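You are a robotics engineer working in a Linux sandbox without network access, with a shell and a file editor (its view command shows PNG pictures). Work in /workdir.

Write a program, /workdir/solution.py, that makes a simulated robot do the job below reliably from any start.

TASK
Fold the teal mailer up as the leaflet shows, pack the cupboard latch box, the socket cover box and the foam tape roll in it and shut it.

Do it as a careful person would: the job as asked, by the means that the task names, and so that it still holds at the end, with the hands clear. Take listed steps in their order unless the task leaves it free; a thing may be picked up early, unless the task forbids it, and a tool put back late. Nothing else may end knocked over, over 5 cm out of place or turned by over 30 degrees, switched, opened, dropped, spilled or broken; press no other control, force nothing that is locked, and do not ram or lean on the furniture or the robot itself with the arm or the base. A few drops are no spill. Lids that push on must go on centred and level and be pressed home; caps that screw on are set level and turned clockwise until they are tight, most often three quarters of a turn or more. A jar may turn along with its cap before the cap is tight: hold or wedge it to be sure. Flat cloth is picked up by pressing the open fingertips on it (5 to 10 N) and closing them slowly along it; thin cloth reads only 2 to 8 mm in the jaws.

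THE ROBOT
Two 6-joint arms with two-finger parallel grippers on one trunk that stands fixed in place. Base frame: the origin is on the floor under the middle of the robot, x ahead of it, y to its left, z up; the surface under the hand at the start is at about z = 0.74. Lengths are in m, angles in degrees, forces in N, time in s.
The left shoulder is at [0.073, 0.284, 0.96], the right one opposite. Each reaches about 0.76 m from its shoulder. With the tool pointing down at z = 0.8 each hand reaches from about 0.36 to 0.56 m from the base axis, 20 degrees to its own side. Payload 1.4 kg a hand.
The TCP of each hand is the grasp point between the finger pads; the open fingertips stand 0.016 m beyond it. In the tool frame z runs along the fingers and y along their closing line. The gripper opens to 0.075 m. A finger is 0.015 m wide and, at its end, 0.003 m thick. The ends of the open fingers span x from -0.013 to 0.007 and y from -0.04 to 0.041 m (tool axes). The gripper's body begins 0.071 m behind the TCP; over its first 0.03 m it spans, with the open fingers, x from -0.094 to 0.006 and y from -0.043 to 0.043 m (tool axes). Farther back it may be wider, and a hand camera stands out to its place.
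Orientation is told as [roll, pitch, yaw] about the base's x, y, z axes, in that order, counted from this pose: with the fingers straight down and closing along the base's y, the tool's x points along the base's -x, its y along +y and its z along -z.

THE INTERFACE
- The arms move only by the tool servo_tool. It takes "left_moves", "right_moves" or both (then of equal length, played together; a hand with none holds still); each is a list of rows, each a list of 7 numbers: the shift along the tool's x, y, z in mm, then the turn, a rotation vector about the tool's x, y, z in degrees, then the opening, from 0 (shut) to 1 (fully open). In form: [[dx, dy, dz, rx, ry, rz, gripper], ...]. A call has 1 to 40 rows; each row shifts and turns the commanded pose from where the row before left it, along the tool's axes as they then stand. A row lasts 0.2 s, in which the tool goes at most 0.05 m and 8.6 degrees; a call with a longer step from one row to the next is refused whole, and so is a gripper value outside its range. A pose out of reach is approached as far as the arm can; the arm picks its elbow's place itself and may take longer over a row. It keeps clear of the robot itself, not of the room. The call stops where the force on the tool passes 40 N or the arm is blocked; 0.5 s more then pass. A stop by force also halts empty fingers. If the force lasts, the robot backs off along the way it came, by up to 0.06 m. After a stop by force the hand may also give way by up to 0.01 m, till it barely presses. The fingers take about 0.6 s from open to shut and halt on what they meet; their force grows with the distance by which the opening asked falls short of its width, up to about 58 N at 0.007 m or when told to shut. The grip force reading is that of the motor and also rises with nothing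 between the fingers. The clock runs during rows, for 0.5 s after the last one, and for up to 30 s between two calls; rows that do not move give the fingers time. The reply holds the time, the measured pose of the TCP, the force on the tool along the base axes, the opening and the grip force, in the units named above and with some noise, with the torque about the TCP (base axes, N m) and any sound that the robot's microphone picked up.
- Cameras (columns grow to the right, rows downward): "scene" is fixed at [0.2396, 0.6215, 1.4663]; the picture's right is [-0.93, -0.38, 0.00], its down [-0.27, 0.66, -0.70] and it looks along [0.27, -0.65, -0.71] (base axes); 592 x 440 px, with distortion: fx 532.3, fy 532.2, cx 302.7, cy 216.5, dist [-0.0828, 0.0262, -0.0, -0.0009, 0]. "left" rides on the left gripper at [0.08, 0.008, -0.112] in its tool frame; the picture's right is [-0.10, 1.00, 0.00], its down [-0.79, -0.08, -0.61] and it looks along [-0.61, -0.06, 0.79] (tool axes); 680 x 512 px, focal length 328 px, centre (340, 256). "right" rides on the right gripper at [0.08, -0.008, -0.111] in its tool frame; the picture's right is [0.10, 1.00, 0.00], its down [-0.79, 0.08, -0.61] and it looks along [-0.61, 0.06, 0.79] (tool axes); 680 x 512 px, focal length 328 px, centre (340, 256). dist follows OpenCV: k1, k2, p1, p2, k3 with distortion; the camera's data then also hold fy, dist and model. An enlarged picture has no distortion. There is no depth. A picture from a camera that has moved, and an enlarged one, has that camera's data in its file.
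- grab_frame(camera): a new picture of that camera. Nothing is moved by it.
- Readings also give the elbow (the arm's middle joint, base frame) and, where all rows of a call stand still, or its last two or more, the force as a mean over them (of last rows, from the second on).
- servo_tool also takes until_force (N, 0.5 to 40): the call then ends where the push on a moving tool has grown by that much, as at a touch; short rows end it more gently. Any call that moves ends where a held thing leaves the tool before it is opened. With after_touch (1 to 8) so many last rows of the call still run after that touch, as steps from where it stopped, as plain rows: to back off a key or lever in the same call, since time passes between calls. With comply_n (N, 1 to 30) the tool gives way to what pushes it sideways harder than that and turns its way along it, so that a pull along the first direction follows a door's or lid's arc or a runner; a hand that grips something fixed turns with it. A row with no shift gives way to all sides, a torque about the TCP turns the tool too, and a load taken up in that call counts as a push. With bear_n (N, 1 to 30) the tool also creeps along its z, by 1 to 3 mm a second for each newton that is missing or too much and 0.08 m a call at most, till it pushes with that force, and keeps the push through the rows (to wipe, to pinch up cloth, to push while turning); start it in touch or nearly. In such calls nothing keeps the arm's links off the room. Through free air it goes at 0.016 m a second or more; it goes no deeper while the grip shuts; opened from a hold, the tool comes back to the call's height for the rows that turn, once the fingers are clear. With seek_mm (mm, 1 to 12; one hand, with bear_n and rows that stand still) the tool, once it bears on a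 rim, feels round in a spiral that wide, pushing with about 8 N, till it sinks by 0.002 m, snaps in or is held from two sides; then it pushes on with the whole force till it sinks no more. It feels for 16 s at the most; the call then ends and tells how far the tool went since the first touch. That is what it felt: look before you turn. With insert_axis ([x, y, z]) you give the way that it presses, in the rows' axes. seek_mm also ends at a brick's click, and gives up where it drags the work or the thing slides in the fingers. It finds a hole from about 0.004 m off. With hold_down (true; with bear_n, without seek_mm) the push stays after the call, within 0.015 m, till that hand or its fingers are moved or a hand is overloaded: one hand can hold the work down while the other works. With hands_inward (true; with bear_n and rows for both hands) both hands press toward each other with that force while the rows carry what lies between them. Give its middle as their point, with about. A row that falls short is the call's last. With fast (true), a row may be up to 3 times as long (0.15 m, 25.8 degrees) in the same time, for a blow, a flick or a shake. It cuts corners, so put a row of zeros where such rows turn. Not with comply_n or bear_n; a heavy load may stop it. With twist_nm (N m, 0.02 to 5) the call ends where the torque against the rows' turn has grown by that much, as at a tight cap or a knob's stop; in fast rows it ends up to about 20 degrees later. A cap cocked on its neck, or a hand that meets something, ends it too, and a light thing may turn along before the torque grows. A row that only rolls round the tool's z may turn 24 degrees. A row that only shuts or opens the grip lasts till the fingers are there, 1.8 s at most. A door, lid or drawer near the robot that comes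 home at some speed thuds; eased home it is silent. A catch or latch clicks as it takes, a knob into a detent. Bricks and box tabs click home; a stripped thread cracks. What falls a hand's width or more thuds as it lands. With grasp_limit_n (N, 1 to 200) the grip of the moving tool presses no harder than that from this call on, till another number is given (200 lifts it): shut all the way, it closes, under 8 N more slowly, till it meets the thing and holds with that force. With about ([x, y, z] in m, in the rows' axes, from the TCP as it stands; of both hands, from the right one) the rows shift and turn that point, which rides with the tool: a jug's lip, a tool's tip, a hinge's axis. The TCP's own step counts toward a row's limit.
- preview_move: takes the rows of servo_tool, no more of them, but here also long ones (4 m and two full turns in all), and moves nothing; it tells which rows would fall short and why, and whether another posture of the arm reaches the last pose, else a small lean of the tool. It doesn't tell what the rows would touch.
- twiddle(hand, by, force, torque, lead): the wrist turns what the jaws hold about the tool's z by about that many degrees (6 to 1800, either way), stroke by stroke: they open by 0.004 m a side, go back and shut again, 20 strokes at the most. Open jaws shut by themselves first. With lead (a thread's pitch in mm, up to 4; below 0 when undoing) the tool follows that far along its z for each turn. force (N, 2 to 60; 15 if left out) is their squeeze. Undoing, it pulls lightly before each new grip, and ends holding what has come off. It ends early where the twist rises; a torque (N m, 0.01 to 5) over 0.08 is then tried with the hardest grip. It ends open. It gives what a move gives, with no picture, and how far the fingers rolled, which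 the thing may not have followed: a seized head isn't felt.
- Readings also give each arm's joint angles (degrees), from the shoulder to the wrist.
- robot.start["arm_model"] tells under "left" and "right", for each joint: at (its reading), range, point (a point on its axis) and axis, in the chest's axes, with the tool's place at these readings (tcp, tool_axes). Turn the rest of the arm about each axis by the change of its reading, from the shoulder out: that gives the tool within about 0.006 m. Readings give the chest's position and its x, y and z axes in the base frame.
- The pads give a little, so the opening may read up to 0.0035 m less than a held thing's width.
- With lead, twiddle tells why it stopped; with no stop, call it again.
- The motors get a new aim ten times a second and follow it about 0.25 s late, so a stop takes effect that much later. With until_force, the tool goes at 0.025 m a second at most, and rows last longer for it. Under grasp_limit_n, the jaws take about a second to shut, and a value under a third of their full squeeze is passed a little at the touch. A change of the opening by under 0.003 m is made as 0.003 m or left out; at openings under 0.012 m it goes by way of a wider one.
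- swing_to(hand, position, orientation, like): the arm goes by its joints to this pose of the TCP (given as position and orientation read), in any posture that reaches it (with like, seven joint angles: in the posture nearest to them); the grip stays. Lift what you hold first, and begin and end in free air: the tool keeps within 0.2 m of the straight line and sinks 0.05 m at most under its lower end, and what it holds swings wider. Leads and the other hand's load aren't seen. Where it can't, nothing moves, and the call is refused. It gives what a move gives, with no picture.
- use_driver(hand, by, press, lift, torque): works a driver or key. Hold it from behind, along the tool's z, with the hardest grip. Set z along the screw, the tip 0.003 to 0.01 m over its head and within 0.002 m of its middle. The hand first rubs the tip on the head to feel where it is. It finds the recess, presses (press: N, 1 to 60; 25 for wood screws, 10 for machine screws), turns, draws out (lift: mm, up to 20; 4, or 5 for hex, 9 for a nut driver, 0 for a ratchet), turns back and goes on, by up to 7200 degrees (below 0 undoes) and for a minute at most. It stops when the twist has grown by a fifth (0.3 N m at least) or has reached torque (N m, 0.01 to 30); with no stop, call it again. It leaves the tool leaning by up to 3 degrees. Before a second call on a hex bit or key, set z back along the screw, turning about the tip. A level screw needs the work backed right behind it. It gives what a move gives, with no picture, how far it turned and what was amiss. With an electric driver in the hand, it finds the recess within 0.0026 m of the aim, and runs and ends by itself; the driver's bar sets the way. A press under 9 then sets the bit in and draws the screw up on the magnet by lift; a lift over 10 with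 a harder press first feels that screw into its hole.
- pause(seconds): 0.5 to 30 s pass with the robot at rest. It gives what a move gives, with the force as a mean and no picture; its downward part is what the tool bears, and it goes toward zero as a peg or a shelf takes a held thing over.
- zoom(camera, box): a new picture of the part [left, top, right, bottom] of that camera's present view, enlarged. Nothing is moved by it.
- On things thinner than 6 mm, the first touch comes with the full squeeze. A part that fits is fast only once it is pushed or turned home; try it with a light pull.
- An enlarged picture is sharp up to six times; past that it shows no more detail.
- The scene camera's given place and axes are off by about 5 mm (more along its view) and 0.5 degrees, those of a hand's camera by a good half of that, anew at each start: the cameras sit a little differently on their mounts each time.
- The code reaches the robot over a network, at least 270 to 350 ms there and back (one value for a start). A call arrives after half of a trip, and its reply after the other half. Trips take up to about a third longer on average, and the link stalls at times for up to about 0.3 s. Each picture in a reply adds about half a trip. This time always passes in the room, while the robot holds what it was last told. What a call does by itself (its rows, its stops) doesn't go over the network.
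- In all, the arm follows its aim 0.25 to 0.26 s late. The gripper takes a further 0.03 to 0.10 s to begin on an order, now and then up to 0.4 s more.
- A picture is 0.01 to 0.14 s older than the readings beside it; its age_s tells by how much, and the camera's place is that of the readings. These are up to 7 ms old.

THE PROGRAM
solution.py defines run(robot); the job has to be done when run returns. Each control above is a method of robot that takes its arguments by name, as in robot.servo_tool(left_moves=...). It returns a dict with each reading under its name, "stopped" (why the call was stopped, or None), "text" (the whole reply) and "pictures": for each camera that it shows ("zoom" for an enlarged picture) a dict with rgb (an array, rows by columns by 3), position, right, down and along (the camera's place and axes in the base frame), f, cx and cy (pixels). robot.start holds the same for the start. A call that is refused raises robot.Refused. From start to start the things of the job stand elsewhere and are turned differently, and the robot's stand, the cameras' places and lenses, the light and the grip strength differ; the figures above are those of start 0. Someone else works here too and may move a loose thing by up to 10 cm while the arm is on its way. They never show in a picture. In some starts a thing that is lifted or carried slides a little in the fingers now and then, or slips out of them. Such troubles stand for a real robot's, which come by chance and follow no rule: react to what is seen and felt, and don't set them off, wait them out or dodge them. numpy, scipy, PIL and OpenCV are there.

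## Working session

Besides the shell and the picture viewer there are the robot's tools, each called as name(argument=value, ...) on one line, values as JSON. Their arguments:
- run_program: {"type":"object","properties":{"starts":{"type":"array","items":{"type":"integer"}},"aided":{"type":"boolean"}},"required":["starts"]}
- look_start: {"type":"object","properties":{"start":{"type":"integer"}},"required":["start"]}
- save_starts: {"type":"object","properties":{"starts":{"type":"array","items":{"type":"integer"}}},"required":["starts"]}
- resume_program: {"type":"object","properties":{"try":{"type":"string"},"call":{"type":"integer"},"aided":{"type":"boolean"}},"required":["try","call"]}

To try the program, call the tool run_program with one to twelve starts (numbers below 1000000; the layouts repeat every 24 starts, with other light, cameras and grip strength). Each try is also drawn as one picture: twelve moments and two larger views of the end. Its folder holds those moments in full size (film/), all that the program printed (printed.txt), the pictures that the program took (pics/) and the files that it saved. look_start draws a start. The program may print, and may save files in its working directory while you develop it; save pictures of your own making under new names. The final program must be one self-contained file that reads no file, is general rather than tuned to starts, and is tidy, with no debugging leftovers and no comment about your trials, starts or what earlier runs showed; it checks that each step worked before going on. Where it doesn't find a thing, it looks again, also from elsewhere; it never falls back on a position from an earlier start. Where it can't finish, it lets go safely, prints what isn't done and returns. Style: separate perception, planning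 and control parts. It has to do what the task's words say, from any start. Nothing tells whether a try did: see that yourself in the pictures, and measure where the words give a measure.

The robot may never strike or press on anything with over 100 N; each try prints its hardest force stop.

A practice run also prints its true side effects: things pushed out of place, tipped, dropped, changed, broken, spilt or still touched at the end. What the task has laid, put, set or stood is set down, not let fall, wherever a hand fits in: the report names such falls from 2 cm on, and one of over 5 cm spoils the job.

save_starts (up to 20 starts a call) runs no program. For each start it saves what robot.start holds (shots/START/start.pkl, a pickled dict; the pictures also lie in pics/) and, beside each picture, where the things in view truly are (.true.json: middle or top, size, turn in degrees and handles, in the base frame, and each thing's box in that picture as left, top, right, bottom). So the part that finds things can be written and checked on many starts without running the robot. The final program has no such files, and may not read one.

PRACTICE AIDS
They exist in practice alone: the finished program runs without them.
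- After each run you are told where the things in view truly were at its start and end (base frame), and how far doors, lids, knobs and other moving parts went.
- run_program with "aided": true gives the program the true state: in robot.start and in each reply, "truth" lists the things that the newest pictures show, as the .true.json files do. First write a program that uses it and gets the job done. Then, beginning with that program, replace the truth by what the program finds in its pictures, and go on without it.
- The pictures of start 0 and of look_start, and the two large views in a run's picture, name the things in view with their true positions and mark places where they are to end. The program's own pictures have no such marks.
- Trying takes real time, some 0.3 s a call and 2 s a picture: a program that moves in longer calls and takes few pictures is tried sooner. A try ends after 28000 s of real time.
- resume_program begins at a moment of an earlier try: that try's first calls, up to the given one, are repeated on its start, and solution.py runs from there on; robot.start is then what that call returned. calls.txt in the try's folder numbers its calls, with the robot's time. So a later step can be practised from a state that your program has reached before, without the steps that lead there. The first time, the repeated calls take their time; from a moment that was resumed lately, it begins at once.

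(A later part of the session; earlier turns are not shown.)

```bash
cd /workdir; cat src/ctl.py; sed -n 190,300p src/see.py; cat dev/mock.py
```

```text
# ======================================================================= control

STIFFNESS = np.array([80, 80, 80, 10, 10, 10.0])  # of the joints, N m per radian


class Arm:
    """What is known of one arm. 'Read' poses are the motors', the others are corrected."""

    def __init__(self, start, hand):
        self.hand = hand
        self.kinematics = Kinematics(start, hand)
        self.offsets, self.shift = np.zeros(6), np.zeros(3)
        self.opening, self.contact, self.load = OPEN, np.array(FINGERTIPS), np.zeros((0, 3))
        self.refused = []  # grasps that the robot would not go to
        self.update(start)
        self.resync()
        self.adrift = False
        self.camera = inverse(self.read) @ camera_frame(start["pictures"][hand])

    def update(self, reply):
        rotation = Rotation.from_euler("xyz", reply[f"{self.hand}_orientation"], degrees=True).as_matrix()
        self.angles = np.array(reply[f"{self.hand}_joint angles"])[Kinematics.USED]
        self.width = 1000 * reply[f"{self.hand}_width"]
        self.note(pose(rotation @ FINGERS_DOWN, 1000 * np.array(reply[f"{self.hand}_position"])))

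    def note(self, read):
        self.read = shifted(read, self.shift)
        self.angles = self.kinematics.solve(self.read, self.angles)[0]

    def base_shift(self, offsets, shift):
        """The arm's shift in all: the robot reads its tool's place nearly right in front of the shoulder."""
        forward, ahead = self.kinematics.forward, np.array([0, 20, 90, 70, 90, 0.0])
        return shift + forward(ahead)[:3, 3] - forward(ahead + offsets)[:3, 3]

    def camera_model(self):
        """The camera's present pose as it depends on the arm's errors."""
        angles = self.angles

        def camera_pose(offsets, shift):
            return shifted(self.kinematics.forward(angles + offsets), self.base_shift(offsets, shift)) @ self.camera

        return camera_pose

    def correct(self, offsets, shift):
        self.offsets, self.shift = offsets, self.base_shift(offsets, shift)
        self.kinematics.move_base(self.shift)
        self.read, self.command = shifted(self.read, self.shift), shifted(self.command, self.shift)
        self.aim = self.kinematics.forward(self.posture + offsets)

    def resync(self):
        """Take the place where the arm has got to as its command, which the robot's own may miss by a little."""
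        self.command, self.aim, self.posture = self.read, self.tool, self.angles
        self.push, self.adrift = np.zeros(3), True

    @property
    def tool(self):
        return self.kinematics.forward(self.angles + self.offsets)

    @property
    def lag(self):
        """How far the fingertips are short of their aim."""
        return apply(self.aim, FINGERTIPS) - apply(self.tool, FINGERTIPS)

    def parts(self):
        tool, joints, _ = self.kinematics.chain(self.angles + self.offsets)
        return hand_parts(tool, self.width) + link_parts(joints)

    def levers(self, angles):
        """Motion of the point that pushes, in m for a radian of each joint."""
        tool, points, axes = self.kinematics.chain(angles)
        return np.cross(axes, apply(tool, self.contact) - points) / 1000

    def give(self, direction):
        """How many mm the fingertips yield to a newton along a direction."""
        return 1000 * ((self.levers(self.angles + self.offsets) @ direction) ** 2 / STIFFNESS).sum()

    def aim_at(self, goal, push, opening, contact):
        """Command the pose that takes the tool to a corrected one, with a point of it pushing with a force."""
        angles, miss = self.kinematics.solve(goal, self.posture + self.offsets)
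        if miss > 12:
            raise OutOfReach(f"a pose is out of the {self.hand} arm's reach")
        self.posture, self.aim = angles - self.offsets, goal
        self.push, self.opening, self.contact = push, opening, contact
        self.command = self.kinematics.forward(self.posture + np.degrees(self.levers(angles) @ push / STIFFNESS))
        return self.command, opening

    def commands_to(self, point, count):
        tool, now = self.aim, (self.push, self.opening, self.contact)
        then = (point.push, self.opening if point.opening is None else point.opening, point.contact)
        return [self.aim_at(between(tool, point.tool, share), *(a + share * (b - a) for a, b in zip(now, then)))
                for share in np.linspace(0, 1, count + 1)[1:]]

    def rows_needed(self, point, step):
        """The last few mm down to the table are taken slowly."""
        distance, angle = gap(self.aim, point.tool)
        now, then = (np.vstack(hand_parts(tool, self.opening)[:2])[:, 2].min() - TABLE_Z
                     for tool in (self.aim, point.tool))
        pushing = np.linalg.norm(point.push - self.push) / 3
        return int(np.ceil(max(1, distance / step, pushing + max(angle / 7, (now - then) / 3 * (then < 4)))))


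def servo_rows(commands):
    """Rows that lead from the first of these (pose, opening) pairs through the others."""
    steps = [(inverse(before) @ after, opening) for (before, _), (after, opening) in zip(commands, commands[1:])]
    return [[*map(float, step[:3, 3]), *map(float, rotation_vector(step[:3, :3])), float(np.clip(opening / OPEN, 0, 1))]
            for step, opening in steps]


class Rig:
    """Both arms, moved along paths of corrected poses, and the cameras."""

    def __init__(self, robot, room):
        self.robot, self.room = robot, room
        self.arms = {hand: Arm(robot.start, hand) for hand in HANDS}
        self.mounts = {camera: np.eye(4) for camera in (*HANDS, "scene")}
        self.scene = {key: value for key, value in robot.start["pictures"]["scene"].items() if key != "rgb"}
        self.clicks = 0

    def __getitem__(self, hand):
        return self.arms[hand]

    def hear(self, reply):
        self.clicks += sum(line.count("click") for line in reply.get("text", "").splitlines() if "heard" in line)
        return reply

    def take(self, reply):
        for arm in self.arms.values():
            arm.update(reply)
        return self.hear(reply)

    def send(self, rows, **options):
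        for first in range(0, len(next(iter(rows.values()))), 40):
            moves = {f"{hand}_moves": part[first:first + 40] for hand, part in rows.items()}
            try:
                reply = self.take(self.robot.servo_tool(**moves, **options))
            except self.robot.Refused:
                reply = None
            if reply and reply["stopped"]:
                for arm in self.arms.values():
                    arm.resync()
                raise Stopped(reply["stopped"])
            if not reply or "out of reach" in reply["text"]:
                for hand in rows:
                    self[hand].resync()
                    self.anchor(hand)
                raise Trouble("a move fell short")

    def anchor(self, hand):
        """Give the command on record as an absolute pose, so that the rows, all relative, count from it again."""
        arm = self[hand]
        orientation = Rotation.from_matrix(arm.command[:3, :3] @ FINGERS_DOWN.T).as_euler("xyz", degrees=True)
        try:
            reply = self.robot.swing_to(hand=hand, position=((arm.command[:3, 3] - arm.shift) / 1000).tolist(),
                                        orientation=orientation.tolist(), like=np.insert(arm.posture, 2, 0).tolist())
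        except self.robot.Refused:
            reply = None
        arm.adrift = False
        if not reply or self.take(reply)["stopped"]:
            arm.resync()

    def draft(self, paths, step, shares):
        """The arms as they will be after these paths, played with a share of their pushes, and their commands."""
        arms = {hand: copy.copy(self[hand]) for hand in paths}
        commands = {hand: [(arm.command, arm.opening)] for hand, arm in arms.items()}
        for index in range(max(map(len, paths.values()))):
            points = {hand: path[min(index, len(path) - 1)] for hand, path in paths.items()}
            points = {hand: point._replace(push=shares[hand] * np.array(point.push)) for hand, point in points.items()}
            count = max(arms[hand].rows_needed(point, step) for hand, point in points.items())
            for hand, point in points.items():
                commands[hand] += arms[hand].commands_to(point, count)
        return arms, commands

    def falling_short(self, commands):
        """The hands whose commands the robot would not follow to the end."""
        moves = {f"{hand}_moves": servo_rows(part[:-1:len(part) // 40 + 1] + part[-1:])
                 for hand, part in commands.items()}
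        text = self.hear(self.robot.preview_move(**moves))["text"]
        return [hand for hand in commands if f"{hand} hand would fall short" in text]

    def accepts(self, hand, tool):
        """Whether the robot would take a hand straight to a pose."""
        with suppress(OutOfReach):
            return not self.falling_short(self.draft({hand: [Waypoint(tool)]}, 15, {hand: 1.0})[1])
        return False

    def follow(self, paths, step, rest=0):
        """A push commands a pose well beyond the real one; it is eased where the robot would not accept that pose."""
        shares = dict.fromkeys(paths, 1.0)
        for _ in range(8):
            arms, commands = self.draft(paths, step, shares)
            short = self.falling_short(commands)
            if not short:
                for hand, arm in arms.items():
                    vars(self[hand]).update(vars(arm), adrift=arm.adrift or shares[hand] < 1)
                return self.send({hand: servo_rows(part + part[-1:] * rest) for hand, part in commands.items()})
            if not any(np.any(point.push) for hand in short for point in paths[hand]):
                break
            shares.update({hand: 0.87 * shares[hand] for hand in short})
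        raise OutOfReach(f"the {short[0]} arm would meet the robot or a joint's end")

    def pushes(self, hands):
        """Paths on which these hands take up again the pushes that a stop would end."""
        return [{hand: [Waypoint(arm.aim, arm.push, None, arm.contact)]}
                for hand, arm in self.arms.items() if hand in hands and np.any(arm.push)]

    def take_up(self, pushes):
        for paths in pushes:
            self.follow(paths, 8)

    def move(self, paths, step=35.0, rest=0):
        """Play paths together (hand: poses or waypoints), at most step mm a row, and then so many still rows.

        The robot stops when card slides out from between the pads or jolts the hand that holds it down;
        that does no harm, so the move then goes on.
        """
        paths = {hand: [point if isinstance(point, Waypoint) else Waypoint(point) for point in path]
                 for hand, path in paths.items()}
        holding = self.pushes(set(HANDS) - set(paths))
        try:
            self.follow(paths, step, rest)
        except Stopped as stop:
            harmless = ["left the tool"] + [f"({hand} hand)" for hold in holding for hand in hold]
            if not any(words in str(stop) for words in harmless) or any(len(arm.load) for arm in self.arms.values()):
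                raise
            self.take_up(holding)
            for hand, path in paths.items():
                self[hand].opening = self[hand].width
                paths[hand] = path[int(np.argmin([gap(self[hand].tool, point.tool)[0] for point in path])):]
            self.follow(paths, step, rest)

    def grip(self, hand, opening, limit=200):
        """Move the jaws; if their jolt stops a hand that presses on the card, that hand takes up its push again."""
        holding, rows = self.pushes([other(hand)]) + self.pushes([hand]), {hand: [[0.0] * 6 + [float(opening / OPEN)]]}
        self[hand].opening = opening
        try:
            self.send(rows, grasp_limit_n=limit)
        except Stopped:
            if not holding:
                raise
            self.take_up(holding)
            self.send(rows, grasp_limit_n=limit)
        return self[hand].width

    def wait(self, seconds):
        self.take(self.robot.pause(seconds=seconds))

    def obstacle(self, hand):
        """The other arm, as something to measure distances from."""
        return cKDTree(np.vstack(self[other(hand)].parts()))

    def swing(self, hand, angles, opening=None):
        """Go to a posture through free air."""
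        arm = self[hand]
        arm.opening = arm.opening if opening is None else opening
        for route in islice(routes(arm, angles, self.room, self.obstacle(hand)), 12):
            with suppress(OutOfReach):
                self.move({hand: list(map(arm.kinematics.forward, route))}, step=45)
                break
        else:
            raise OutOfReach(f"the {hand} arm finds no way to a pose")
        if arm.adrift or np.any(np.greater(gap(arm.command, arm.read), (6.5, 1.6))):
            self.anchor(hand)

    def travel(self, hand, tool, opening=None):
        angles = posture_for(self[hand], tool, slack=0.5)
        if angles is None:
            raise OutOfReach(f"a pose is out of the {hand} arm's reach")
        self.swing(hand, angles, opening)

    def rest(self, *hands):
        for hand in hands or HANDS:
            if gap(self[hand].aim, standby(hand))[0] > 5:
                self.travel(hand, standby(hand))

    def view(self, camera, around=None):
        """A new view; the scene camera's is enlarged if a point and a radius around it are given."""
        if around:
            local = apply(inverse(camera_frame(self.scene)), around[0])
            middle = local[:2] / local[2] * self.scene["f"] + (self.scene["cx"], self.scene["cy"])
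            half = np.array([1, 0.75]) * around[1] / local[2] * self.scene["f"]
            limit = 2 * np.array([self.scene["cx"], self.scene["cy"]]) - 24
            box = [*np.clip(middle - half, 0, limit - half), *np.clip(middle + half, half, limit)]
            picture = self.hear(self.robot.zoom(camera=camera, box=[int(edge) for edge in box]))["pictures"]["zoom"]
        else:
            picture = self.hear(self.robot.grab_frame(camera=camera))["pictures"][camera]
        frame, doubt = camera_frame(picture), (1.5, 0.1)
        if camera in HANDS:
            arm = self[camera]
            arm.note(frame @ inverse(arm.camera))
            frame, doubt = arm.tool @ arm.camera, np.array([1.0, 0.25]) * (1 + np.linalg.norm(arm.push) / 6)
        parts = [part for hand, arm in self.arms.items() for index, part in enumerate(arm.parts())
                 if hand != camera or index in SEEN_BY_OWN_CAMERA]
        return View(picture, frame @ self.mounts[camera], doubt, parts)
        return (np.c_[pull[:, :2], np.radians(turning)],
                -np.c_[pull, np.radians(np.cross(self.points - view.frame[:3, 3], pull))])


class Fit:
    """The mailer and the cameras, drawn from a guess onto the edges that the views show."""

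    def __init__(self, views, guess, doubt, start=None, reaches=(16, 10, 6, 4, 3, 3)):
        size = len(guess.values)
        prior = np.r_[guess.values, np.zeros(6 * len(views))]
        stiffness = np.concatenate([doubt, *(view.doubt for view in views)]) ** -2.0
        state = np.r_[(start or guess).values, prior[size:]]
        for reach in reaches:
            self.mailer = Mailer(state[:size])
            self.views = [view.moved(change) for view, change in zip(views, state[size:].reshape(-1, 6))]
            self.edges = [Edges(self.mailer, view, reach) for view in self.views]
            blocks, offsets, weights = [], [], []
            for number, (view, edges) in enumerate(zip(self.views, self.edges)):
                block = np.zeros((len(edges.points), len(state)))
                block[:, :size], block[:, size + 6 * number:size + 6 * number + 6] = edges.gradients(self.mailer, view)
                noise = 0.7 + np.where(edges.crease, 1.5, 0.4) * view.focal / edges.depth + 0.1 * reach
                blocks.append(block)
                offsets.append(edges.offsets)
                weights.append((edges.strength > 0.4) * edges.strength / noise ** 2 / 3)
            jacobian, offsets, weights = np.vstack(blocks), np.concatenate(offsets), np.concatenate(weights)
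            step = np.zeros(len(state))
            for scale in (1.0, 0.4, 0.3):
                robust = weights / (1 + ((offsets - jacobian @ step) / (scale * reach)) ** 2) ** 2
                information = jacobian.T @ (jacobian * robust[:, None]) + np.diag(stiffness)
                step = np.linalg.solve(information, jacobian.T @ (robust * offsets) + stiffness * (prior - state))
            state = state + step
        self.mailer, self.covariance = Mailer(state[:size]), np.linalg.inv(information)
        self.doubt = np.sqrt(np.diag(self.covariance)[:size])

    def hits(self):
        """How many points of the cut borders lie on edges, and how many should."""
        found = np.concatenate([(edges.strength > 0.5)[~edges.crease] for edges in self.edges])
        return int(found.sum()), len(found)

    def tells(self, key):
        """Whether a value is known as well as it needs to be.

        A lid that is down hides its flap and wings, and of a side strip's two close creases only the sum matters.
        """
        kind = key.split()[-1]
        keys = [key.replace(kind, part) for part in ("top", "inner")] if kind in ("top", "inner") else [key]
        indices = [Mailer.KEYS[each] for each in keys]
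        doubt = np.sqrt(self.covariance[np.ix_(indices, indices)].sum())
        hidden = kind in ("flap", "wing") and self.mailer["lid"] > 70
        return hidden or doubt < {"x": 2, "y": 2, "yaw": 1, "top": 15, "inner": 15}.get(kind, 5)


def agreement(mailer, views):
    return sum(area_score(mailer, view) / 6 + Edges(mailer, view, 3).score() for view in views)


def place_by_area(views, guess, wide):
    """The guess, shifted and turned so that it covers the most teal."""
    def score(place):
        mailer = Mailer(np.r_[place, guess.values[3:]])
        return sum(area_score(mailer, view) for view in views)

    starts = guess.values[:3] + (lattice((-120, 120, 9), (-120, 120, 9), (-45, 45, 7)) if wide else np.zeros((1, 3)))
    peaks = [climb(score, start, (10, 10, 4)) for start in sorted(starts, key=score)[-3:]]
    place, _ = max(peaks, key=lambda peak: peak[1])
    return Mailer(np.r_[place, guess.values[3:]])


def settle(views, guess, doubt, spans, start=None):
    """A fit in which the folds with a span have been searched all over it; in doubt the guess is preferred."""
    def merit(mailer):
        return agreement(mailer, fit.views) - sum(min(100, 4 * abs(mailer[key] - guess[key])) for key in spans)

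    fit = Fit(views, guess, doubt, start, reaches=(16, 10, 6, 4))
    together = [fit.mailer.but({key: low + share * (high - low) for key, (low, high) in spans.items()})
                for share in np.linspace(0, 1, 12)]
    mailer = max([fit.mailer] + together * (len(spans) > 1), key=merit)
    for key in list(spans) * min(2, len(spans)):
        angles = (mailer[key], guess[key], *np.linspace(*spans[key], 22))
        mailer = max((mailer.but({key: angle}) for angle in angles), key=merit)
    return Fit(views, guess, doubt, mailer, reaches=(10, 6, 4, 3, 3))


def first_guesses(views, guess, spans):
    """Ever bolder guesses: as expected, nearby, nearby with one fold not made, and anywhere around."""
    yield guess
    yield place_by_area(views, guess, wide=False)
    for key, (low, _) in spans.items():
        yield place_by_area(views, guess.but({key: low}), wide=False)
    yield place_by_area(views, guess, wide=True)


def track(views, guess, doubt, spans):
    """The mailer as these views show it, or None if they leave it in doubt."""
    fits = []
    for start in first_guesses(views, guess, spans):
        fits.append(settle(views, guess.at(start.place), doubt, spans, start))
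        best = max(fits, key=lambda fit: agreement(fit.mailer, fit.views))
        found, expected = best.hits()
        if found > (0.6 if len(fits) > 1 else 0.75) * expected:
            return best if all(map(best.tells, ("x", "y", "yaw", *spans))) else None
    return None


CELL, PLAN_RIGHT, PLAN_SHAPE = 4.0, -700.0, (225, 350)  # plans of the table: rows run along x, columns along y


def plan_points(height):
    x, y = CELL * np.indices(PLAN_SHAPE)
    return np.dstack([x, y + PLAN_RIGHT, np.full_like(x, TABLE_Z + height)])

"""offline check of solution.py with a kinematic robot: python3 dev/mock.py START... | ck RUNPREFIX k"""
import sys,pickle,json,os,glob,numpy as np,cv2,types,zlib,base64
M=types.ModuleType('sol'); sys.modules['sol']=M; G=M.__dict__; G['MOCK']=True; exec(compile(open('solution.py').read(),'solution.py','exec'),G); globals().update({k:v for k,v in G.items() if not k.startswith('__')})
EDGE=[170,290,330,240,220,280,220,190,200,210,210,220,330,140,160,190,170,170,300,220,210,220,220,270]
QUIET='-q' in sys.argv; args=[a for a in sys.argv[1:] if a!='-q']
class Mock:
    class Refused(Exception): pass
    def __init__(s,st):
        s.st=st; s.start=pickle.load(open(f'shots/{st}/start.pkl','rb')); t=json.load(open(f'shots/{st}/pics/000_scene.true.json')); s.T={x['name']:x for x in (t if isinstance(t,list) else t['things'])}; s.t=0; s.w={h:75 for h in HANDS}; s.first=dict(s.start)
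    def reply(s,text=''):
        r={'stopped':None,'text':text,'time':round(s.t,1)}
        for h in HANDS:
            a=G['JOB'].rig[h]; T=shifted(a.kinematics.forward(a.posture),-a.shift)
            r[h+'_position']=T[:3,3]/1000; r[h+'_orientation']=Rotation.from_matrix(T[:3,:3]@FINGERS_DOWN).as_euler('xyz',degrees=True); r[h+'_joint angles']=np.insert(a.posture,2,0); r[h+'_width']=(49 if G['STEP'] in(2,11) and a.opening==0 else a.opening)/1000
        return r
    def preview_move(s,**k): assert all(len(m)<=40 for m in k.values()); s.t+=.4; return {'text':'ok'}
    def swing_to(s,**k): s.t+=1; return s.reply()
    def pause(s,seconds): s.t+=seconds; return s.reply()
    def servo_tool(s,left_moves=None,right_moves=None,**k):
        R={h:m for h,m in(('left',left_moves),('right',right_moves)) if m}; n=len(next(iter(R.values()))); s.t+=n*.2+.9; text=''
        for h,m in R.items():
            if any(np.linalg.norm(r[:3])>50 or np.linalg.norm(r[3:6])>8.6 for r in m): print('   !!! ROW TOO LONG',h,G['STEP'])
            a=G['JOB'].rig[h]
            if G['STEP'] in(9,10) and a.contact[2]<-70 and a.push[2]<-10 and G['JOB'].rig.clicks<2: text='heard: click, click'
        return s.reply(text)
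_row=Arm.aim_at; low={}
def row(a,goal,push,opening,c):
    r=_row(a,goal,push,opening,c); job=G['JOB']; o=job.rig[other(a.hand)]; q=a.posture+a.offsets; T,J,_=a.kinematics.chain(q); To,Jo,_=o.kinematics.chain(o.posture+o.offsets)
    P=np.vstack(hand_parts(T,opening)+link_parts(J)[1:]); Q=np.vstack(hand_parts(To,o.opening)+link_parts(Jo)[1:]); m=np.minimum(a.posture-a.kinematics.limits[:,0],a.kinematics.limits[:,1]-a.posture)
    B=np.vstack(hand_parts(T,opening)[2:]); items=[i.distance(P) for i in job.handler.items if i.place is not None and G['STEP'] not in(2,11) and i.place[2,3]<741]
    for k,v,lim in (('arms',cKDTree(Q).query(P)[0].min(),15),(f'J{m.argmin()+1}',m.min(),3),('elbow',q[2],25),('miss',-gap(T,goal)[0],-2),('stand',np.maximum(P[:,0]-165,P[:,2]-900).min(),0),('body',B[:,2].min()-740,8),('item',min(items+[99]),12)):
        if v<lim: key=(G['STEP'],a.hand[0],k); low[key]=min(low.get(key,99),round(v))
    return r
Arm.aim_at=row
def prepare(job,first):
    if first: return first
    m=G['ROBOT']._r; t=m.T['teal mailer']; room=job.rig.room; room.mailer=Mailer([t['centre'][0]*1000,t['centre'][1]*1000,t['yaw']+90]); p=m.first['pictures']['scene']
    room.table=Table([View(p,camera_frame(p),(1,1),[q for a in job.rig.arms.values() for q in a.parts()])],room.mailer); room.table.front=EDGE[m.st]+8; room.table.left=max(room.table.left,490); room.table.right=min(room.table.right,-490)
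    for i in job.handler.items: t=m.T[i.name]; i.place=on_table(t['centre'][0]*1000,t['centre'][1]*1000,t['yaw'])
    G['STEP']=0; job.rig.rest(); return 2
def snap(bench,hand):
    if bench.mailer['back']==4: bench.room.mailer=bench.mailer.but({'back':4.1})
G['PREPARE']=prepare; G['SNAP']=snap
if QUIET: G['say']=lambda *a,loud=False: print('  ',G['ROBOT'].last['time'],*a) if loud else None
if args[0]=='ck':
    for f in sorted(glob.glob(f'runs/{args[1]}*/ck_{args[2]}.pkl')):
        c=pickle.load(open(f,'rb')); G['CKPT']=base64.b64encode(zlib.compress(pickle.dumps([c]))); m=Mock(0); job=G['Loader']; G['ROBOT']=None; G['JOB']=G['Loader'](G['io'].BytesIO(c['job'])).load(); G['STEP']=0; m.t=c['time']; m.start=m.reply(); low.clear(); print(f); G['run'](m); print(low)
else:
    for st in map(int,args): low.clear(); G['CKPT']=''; print('start',st); G['run'](Mock(st)); print('  ',' '.join(f'{k[0]}{k[1]}:{k[2]}={v}' for k,v in low.items()))
```

```bash
cd /workdir; sed -n 1,500p src/job.py
```

```text
# ======================================================================= the job


class Survey:
    """Getting to know the robot's errors and the table."""

    def __init__(self, rig):
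        self.rig, self.room = rig, rig.room

    def first_sight(self):
        for attempt in range(3):
            views = [self.rig.view("scene")] + [self.rig.view(hand) for hand in HANDS if attempt]
            blank = find_blank(views)
            if blank:
                return Fit(views[:1], blank, FLAT_DOUBT).mailer, views[0]
            for hand in HANDS:
                self.rig.travel(hand, for_hand(hand, pose(lean(-20, -20 - 10 * attempt, 15), (370, 250, 940))))
        raise Trouble("the flat mailer is not to be seen")

    def calibrate(self):
        """Find the joints' offsets and the cameras' true mounts from views of the flat blank."""
        rig = self.rig
        rig.rest()
        blank, scene = self.first_sight()
        self.room.mailer = blank
        located = locate_camera(scene, blank)
        shots = [("scene", lambda *_: scene.frame, *located)] if located else []
        for hand in HANDS:
            arm = rig[hand]
            postures = viewpoints(arm, apply(blank.place, (15, 0, 0)), self.room, rig.obstacle(hand), (215, 290), 25)
            for angles in varied_tour(postures, arm.posture, 10):
                with suppress(OutOfReach):
                    rig.swing(hand, angles, 0)
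                view = rig.view(hand)
                located = locate_camera(view, blank)
                if located:
                    shots.append((hand, arm.camera_model(), *located))
            if sum(shot[0] == hand for shot in shots) < 5:
                raise Trouble(f"the {hand} camera has too few good views of the mailer")
            rig.rest(hand)
        place, errors, misfits = calibrate(shots, blank)
        if np.median(misfits) > 2.5:
            raise Trouble("the views of the mailer do not agree")
        self.room.mailer = blank.at(place)
        for camera, (offsets, shift, mount) in errors.items():
            rig.mounts[camera] = mount
            if camera in HANDS:
                rig[camera].correct(offsets, shift)

    def side_views(self, hand):
        """Views of the table on one side, each from another place."""
        for tool in (pose(lean(0, 0, 20), (440, 330, 950)), pose(lean(-70, 0, 10), (420, 250, 930)),
                     pose(lean(0, 15, 5), (330, 400, 930))):
            self.rig.travel(hand, for_hand(hand, tool), OPEN)
            yield self.rig.view(hand)

    def ground_for(self, item):
        """Plan of the table without the places of the other things."""
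        ground = self.room.table.margin(plan_points(0)) > -10
        for thing in self.room.items:
            if thing is not item and thing.place is not None:
                ground &= ~thing.covers(plan_points(0), 10)
        return ground

    def map_table(self):
        views = [self.rig.view("scene")] + [view for hand in HANDS for view in self.side_views(hand)]
        self.room.table = Table(views, self.room.mailer)
        for item in self.room.items[::-1]:
            item.place = find_item(item, views, self.ground_for(item))
            if item.place is None:
                self.search(item)

    def search(self, item):
        """Look for a thing all over the table, beginning on the side where it was last seen."""
        views = [self.rig.view("scene")]
        for hand in HANDS[::-1] if item.place is not None and item.place[1, 3] < 0 else HANDS:
            self.rig.rest(other(hand))
            views += self.side_views(hand)
            self.rig.travel(hand, for_hand(hand, pose(lean(-20, -30, 15), (370, 250, 950))))
            views.append(self.rig.view(hand))
            place = find_item(item, views, self.ground_for(item))
            if place is not None:
                item.place = place
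                return
        raise Trouble(f"the {item.name} is not to be seen")


WORK_X = 405.0  # both hands reach all round the mailer when its middle lies this far ahead


def stay(*push):
    """The hand keeps its aim and pushes with this force."""
    return Waypoint(None, push)


class Bench:
    """The mailer as it was last seen, and moves that are given in its frame for the left hand."""

    def __init__(self, rig):
        self.rig, self.room = rig, rig.room
        self.creased, self.spans, self.holds, self.upset = set(), {}, {}, False

    @property
    def mailer(self):
        return self.room.mailer

    def expect(self, folds):
        """Folds that are about to change, each with its least, likeliest and greatest angle."""
        self.room.mailer = self.mailer.but({key: angles[1] for key, angles in folds.items()})
        self.spans.update({key: angles[::2] for key, angles in folds.items()})
        self.creased.update(folds)

    def settle(self, folds):
        """Folds that are locked at a right angle from now on."""
        self.room.mailer = self.mailer.but(dict.fromkeys(folds, 90))
        self.spans = {key: span for key, span in self.spans.items() if key not in folds}
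        self.creased.difference_update(folds)

    def doubt(self):
        folds = [30 if key in self.spans else 5 if key in self.creased else 0.7 for key in list(PANELS)[1:]]
        return np.array([*((4, 4, 2) if self.holds else (12, 12, 6)), *folds], float)

    def more_views(self, hand):
        """Ever more views of the mailer; for the later ones a hand that is free goes elsewhere."""
        middle = apply(self.mailer.place, (20, 0, 40))
        yield self.rig.view(hand)
        yield self.rig.view("scene", (middle, 300))
        if other(hand) not in self.holds:
            yield self.rig.view(other(hand))
        if hand not in self.holds:
            arm = self.rig[hand]
            postures = viewpoints(arm, middle, self.room, self.rig.obstacle(hand), (260, 330), 40)
            for angles in varied_tour(postures, arm.posture, 3) if postures else ():
                with suppress(OutOfReach):
                    self.rig.swing(hand, angles)
                yield self.rig.view(hand)

    def look(self, hand, least=2):
        """Update the mailer from at least so many views, the first of them by this hand's camera."""
        views = []
        for view in self.more_views(hand):
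            views.append(view)
            fit = len(views) >= least and track(views, self.mailer, self.doubt(), self.spans)
            if fit:
                self.room.mailer, self.spans = fit.mailer, {}
                return
        raise Trouble("the mailer is not to be made out")

    def placed(self, hand, point):
        place = self.mailer.place
        tool = self.rig[hand].aim if point.tool is None else place @ for_hand(hand, point.tool)
        return point._replace(tool=tool, push=place[:3, :3] @ (np.array(point.push) * (1, SIDES[hand], 1)))

    def play(self, paths, step=15.0, rest=0):
        self.rig.move({hand: [self.placed(hand, point) for point in path] for hand, path in paths.items()}, step, rest)

    def go(self, hand, point):
        self.free(hand)
        point = self.placed(hand, point)
        self.rig.travel(hand, point.tool, point.opening)

    def approach(self, hand, point):
        """Go to where a piece of work begins, and take a last look from there."""
        self.go(hand, point)
        self.look(hand, least=1)
        if gap(self.rig[hand].aim, self.placed(hand, point).tool)[0] > 15:
            self.go(hand, point)

    def press(self, hand, points, force, most, slack=5.0):
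        """Follow waypoints whose push of 1 N is scaled to what it takes to keep up with them."""
        arm = self.rig[hand]
        for point in points:
            point = self.placed(hand, point)
            for _ in range(3):
                self.rig.move({hand: [point._replace(push=force * point.push)]}, step=8)
                lag, spent = arm.lag @ point.push, force >= most
                force = np.clip(force + 0.8 * lag / arm.give(point.push), 0, most)
                if lag < slack or spent:
                    break

    def clear(self, *hands):
        for hand in hands or HANDS:
            self.free(hand)
            self.rig.rest(hand)

    def hold(self, hand, kind, force=None):
        """Press the mailer onto the table."""
        path = HOLDS[kind]
        bearing = path[-1] if force is None else path[-1]._replace(push=(0, 0, -force))
        if self.holds.get(hand) != kind:
            self.clear(other(hand))
            self.approach(hand, path[0])
            self.play({hand: path[:-2]}, step=25)
            self.holds[hand] = kind
            self.play({hand: [path[-2], bearing]}, step=5, rest=1)
        elif abs(self.rig[hand].push[2] - bearing.push[2]) > 1 and not self.rig[hand].adrift:
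            self.play({hand: [stay(*bearing.push)]})

    def pinch(self, hand, kind, tool_for, opening, retreat, down=0.0):
        """Take a panel between the fingers."""
        if self.holds.get(hand) != (kind, opening, retreat):
            self.approach(hand, Waypoint(backed(tool_for(self.mailer), retreat), opening=opening))
            self.play({hand: [Waypoint(backed(tool_for(self.mailer), distance)) for distance in (retreat, 0)]})
            self.holds[hand] = (kind, opening, retreat)
            self.rig.grip(hand, 0, 40)
            if down:
                self.play({hand: [stay(0, 0, -down)]})

    def free(self, hand):
        """End a hold."""
        kind, tool = self.holds.pop(hand, None), self.rig[hand].aim
        if kind in HOLDS:
            self.rig.move({hand: [tool, shifted(tool, (0, 0, 18)), self.placed(hand, HOLDS[kind][0]).tool]}, step=25)
        elif kind:
            self.rig.move({hand: [tool]})
            self.rig.grip(hand, kind[1])
            self.rig.move({hand: [backed(tool, kind[2])]}, step=20)

    def draw_back(self, hand):
        """Take the force off, let go of the card and leave along the fingers."""
        arm = self.rig[hand]
        if self.mailer and gap(arm.tool, standby(hand))[0] > 30 and self.mailer.distance(np.vstack(arm.parts())) < 90:
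            tool, arm.opening = arm.tool, arm.width
            self.rig.move({hand: [tool]})
            if arm.width > 1.5:
                self.rig.grip(hand, min(OPEN, arm.width + 25))
            self.rig.move({hand: [shifted(backed(tool, 70), (0, 0, 5))]}, step=15)

    def back_off(self):
        """After a mishap both hands leave the mailer as well as they can, one that holds it last."""
        for hand in sorted(HANDS, key=self.holds.__contains__):
            with suppress(Trouble):
                if hand in self.holds:
                    self.free(hand)
                else:
                    self.draw_back(hand)
            with suppress(Trouble):
                self.rig.rest(hand)

    def recover(self):
        """Back off and find the mailer again, from either side."""
        self.upset = True
        self.back_off()
        try:
            self.look("left", least=3)
        except Trouble:
            self.back_off()
            self.look("right", least=4)

    def ensure(self, what, done, action, tries=3):
        """Repeat an action (it is told the number of the attempt) until its result is seen."""
        for attempt in range(tries):
            if done():
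                return
            try:
                action(attempt)
            except Trouble:
                self.recover()
        if not done():
            raise Trouble(f"could not {what}")

    def carry(self, goal, distance, angle):
        """Slide the mailer to a place by its front wall."""
        def reach(hand, pinch):
            def reachable(place):
                return all(posture_for(self.rig[hand], backed(place @ pinch, off)) is not None for off in (0, 75))

            places = [between(self.mailer.place, goal, share) for share in np.linspace(0, 1, 21)]
            return list(takewhile(reachable, places))

        def merit(choice):
            """The arm on the lid's side would have to reach over the lid."""
            hand, index = choice
            behind_lid = SIDES[hand] * wrap(self.mailer["yaw"]) > 40
            return len(reach(hand, wall_pinches(self.mailer)[index])) * (0.15 if behind_lid else 1)

        def slide(_):
            hand, index = max(product(HANDS, (0, 1)), key=merit)
            self.clear(other(hand))
            self.approach(hand, Waypoint(for_hand(hand, backed(wall_pinches(self.mailer)[index], 75)), opening=45))
            pinch = wall_pinches(self.mailer)[index]
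            places = reach(hand, pinch)
            if len(places) < 2:
                raise Trouble("the front wall is out of reach")
            self.rig.move({hand: [backed(places[0] @ pinch, 60), places[0] @ pinch]}, step=15)
            self.rig.grip(hand, 0, 15)
            self.room.mailer = self.mailer.at(places[-1])
            carried = [shifted(place @ pinch, (0, 0, 3)) for place in places[::2]]
            self.rig.move({hand: [*carried, places[-1] @ pinch]}, step=15)
            self.rig.grip(hand, 40)
            self.rig.move({hand: [backed(places[-1] @ pinch, 75)]}, step=20)
            self.look(hand)

        def arrived():
            return np.all(np.less(gap(self.mailer.place, goal), (distance, angle)))

        self.ensure("slide the mailer to its place", arrived, slide, tries=5)

    def centre(self):
        """Bring the mailer back before the robot if it has been pushed away; after a mishap, more exactly."""
        self.carry(on_table(WORK_X, 0, 0), *((10, 3.5) if self.upset else (18, 6)))
        self.upset = False

    def lean_lid_back(self, hand, goal, expected):
        self.approach(hand, open_lid(self.mailer, goal)[0][0])
        way_in, bend, way_out = open_lid(self.mailer, goal)
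        self.play({hand: way_in})
        self.expect({"lid": (-10, expected, self.mailer["lid"] + 10)})
        self.play({hand: bend}, step=10)
        self.rig.wait(6)
        self.play({hand: way_out})
        self.look(hand)


class Handler:
    """Picking the things up and setting them down."""

    def __init__(self, bench, survey):
        self.bench, self.survey, self.rig, self.room = bench, survey, bench.rig, bench.room
        self.items, self.packed, self.taken_at = self.room.items, [], None

    def others(self, item):
        return [thing for thing in self.items if thing is not item] + [self.room.mailer]

    def hand_for(self, item):
        return "left" if item.place[1, 3] > 0 else "right"

    def grasp_for(self, item, loose):
        return choose_grasp(self.rig[self.hand_for(item)], item, item.place, self.others(item), loose)

    def sight(self, item, hand, radius=150.0):
        """Update a thing's place from this hand's camera; False if it is not near where it was."""
        view, level = self.rig.view(hand), item.place[2, 3] - TABLE_Z
        seen = find_item(item, [view], np.linalg.norm(plan_points(level) - item.place[:3, 3], axis=2) < radius, level)
        if seen is not None:
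            turns = round((heading(item.place) - heading(seen)) / 180)
            item.place = fit_item(item, view, seen @ pose(turn("z", 0 if item.round else 180 * turns)))
        return seen is not None

    def is_poised(self, item, hand, grasp, height, tolerance):
        """Whether the hand is at this height over the thing as it now lies, and can go straight on to the grasp."""
        arm = self.rig[hand]
        if not self.sight(item, hand):
            self.withdraw(hand)
            self.survey.search(item)
            return False
        near = np.all(np.less(gap(arm.aim, backed(item.place @ grasp, height)), tolerance))
        if near and not self.rig.accepts(hand, item.place @ grasp):
            arm.refused.append(item.place @ grasp)
        return near and can_grasp(arm, item.place @ grasp)

    def hover(self, item, loose):
        """Bring a hand close over a thing, wherever it has got to; returns the hand and the grasp."""
        for _ in range(8):
            hand, grasp = self.hand_for(item), self.grasp_for(item, loose)
            if grasp is None:
                raise OutOfReach(f"the {item.name} is out of reach")
            if abs(item.place[1, 3]) < 250:
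                self.bench.clear(other(hand))
            try:
                self.rig.travel(hand, backed(item.place @ grasp, 70), OPEN)
            except OutOfReach:
                self.rig[hand].refused.append(item.place @ grasp)
                continue
            if self.is_poised(item, hand, grasp, 70, (18, 10)):
                self.rig.move({hand: [backed(item.place @ grasp, 24)]}, step=15)
                if self.is_poised(item, hand, grasp, 24, (10, 8)):
                    return hand, grasp
                self.withdraw(hand)
        raise Trouble(f"the {item.name} cannot be located")

    def withdraw(self, hand):
        """Draw a hand that is low over the table back along its fingers."""
        tool = self.rig[hand].aim
        if tool[2, 3] < TABLE_Z + 65:
            self.rig.move({hand: [backed(tool, TABLE_Z + 90 - tool[2, 3])]}, step=20)

    def pick(self, item, hand, grasp):
        tool = self.taken_at = item.place @ grasp
        self.rig.move({hand: [tool]}, step=8)
        if not item.size[1] - 12 < self.rig.grip(hand, 0, 14 if item.round else 25) < item.size[1] + 6:
            raise Trouble(f"the {item.name} is not in the fingers")
        self.rig[hand].load = apply(inverse(grasp), item.hull)
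        self.rig.move({hand: [shifted(tool, (0, 0, 40))]}, step=15)
        self.check_grip(item, hand)

    def check_grip(self, item, hand):
        if self.rig[hand].width < item.size[1] - 12:
            raise Trouble(f"the {item.name} has slipped out of the fingers")

    def release(self, hand, opening):
        self.rig.grip(hand, opening)
        self.rig[hand].load = np.zeros((0, 3))

    def set_down(self, hand, tool):
        self.rig.move({hand: [shifted(tool, (0, 0, 10)), tool, Waypoint(tool, (0, 0, -2))]}, step=12)
        self.release(hand, OPEN)
        self.rig.move({hand: [tool, backed(tool, 70)]}, step=25)

    def park(self, item):
        hand, grasp = self.hover(item, loose=True)
        place = parking_place(self.rig[hand], item, grasp, self.others(item), self.room)
        self.pick(item, hand, grasp)
        self.rig.travel(hand, shifted(place @ grasp, (0, 0, 40)))
        self.check_grip(item, hand)
        item.place = place
        self.set_down(hand, place @ grasp)
        if not self.sight(item, hand, 90):
            raise Trouble(f"the {item.name} is not where it was set down")

    def empty_hands(self, item):
        """After a mishap: a thing that is still held goes back to where it was taken."""
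        for hand in HANDS:
            arm = self.rig[hand]
            if len(arm.load) and arm.width > item.size[1] - 12:
                self.rig.travel(hand, shifted(self.taken_at, (0, 0, 40)))
                self.set_down(hand, self.taken_at)
            elif len(arm.load) or arm.tool[2, 3] < TABLE_Z + 65:
                self.release(hand, max(arm.width, item.size[1] + 8))
                self.withdraw(hand)

    def set_aside(self, item):
        for _ in range(4):
            if np.abs(apply(item.place, item.hull)[:, 1]).min() > 420 and self.grasp_for(item, loose=False) is not None:
                return
            try:
                return self.park(item)
            except Trouble:
                self.empty_hands(item)
                self.survey.search(item)
        raise Trouble(f"could not set the {item.name} aside")

    def clear_table(self):
        """The outermost thing goes first, until the blank has room to be turned and folded."""
        for item in sorted(self.items, key=lambda item: -abs(item.place[1, 3])):
            self.set_aside(item)

    def put_in(self, item, level):
        bench = self.bench
        try:
            hand, grasp = self.hover(item, loose=False)
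        except OutOfReach:
            self.park(item)
            hand, grasp = self.hover(item, loose=False)
        self.pick(item, hand, grasp)
        way_in, lowering = packing_path(level)
        bench.clear(other(hand))
        bench.go(hand, way_in[0])
        self.check_grip(item, hand)
        bench.look(hand)
        bench.play({hand: way_in[1:]}, step=20)
        self.check_grip(item, hand)
        bench.play({hand: lowering}, step=10, rest=1)
        self.release(hand, item.size[1] + 8)
        bench.play({hand: [lowering[1]] + way_in[:0:-1]}, step=15)

    def is_inside(self, item, level):
        """Whether a look into the tray, with either hand's camera, shows the thing there."""
        first, before, tray = self.hand_for(item), item.place, self.room.mailer.place
        for hand in (first, other(first)):
            self.bench.clear(other(hand))
            self.bench.go(hand, OVER_TRAY)
            item.place = tray @ pose(turn("z", 90), (0, 0, level))
            if self.sight(item, hand, 70) and np.all(np.abs(apply(inverse(tray), item.place[:3, 3])[:2]) < (40, 70)):
                return True
        item.place = before
        return False

    def pack(self):
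        """The things are stacked in the middle, where the wings and the flap will not meet them."""
        self.bench.clear()
        for item in self.items[len(self.packed):]:
            level = CARD + sum(thing.size[2] for thing in self.packed)
            for _ in range(4):
                try:
                    self.bench.centre()
                    self.put_in(item, level)
                except Trouble:
                    self.empty_hands(item)
                    self.bench.recover()
                if self.is_inside(item, level):
                    break
                self.survey.search(item)
            else:
                raise Trouble(f"could not pack the {item.name}")
            self.packed.append(item)


class Folder:
    """The leaflet's steps up to the open tray."""

    def __init__(self, bench):
        self.bench, self.rig, self.room = bench, bench.rig, bench.room
        self.overfolded = set()

    @property
    def mailer(self):
        return self.room.mailer
```

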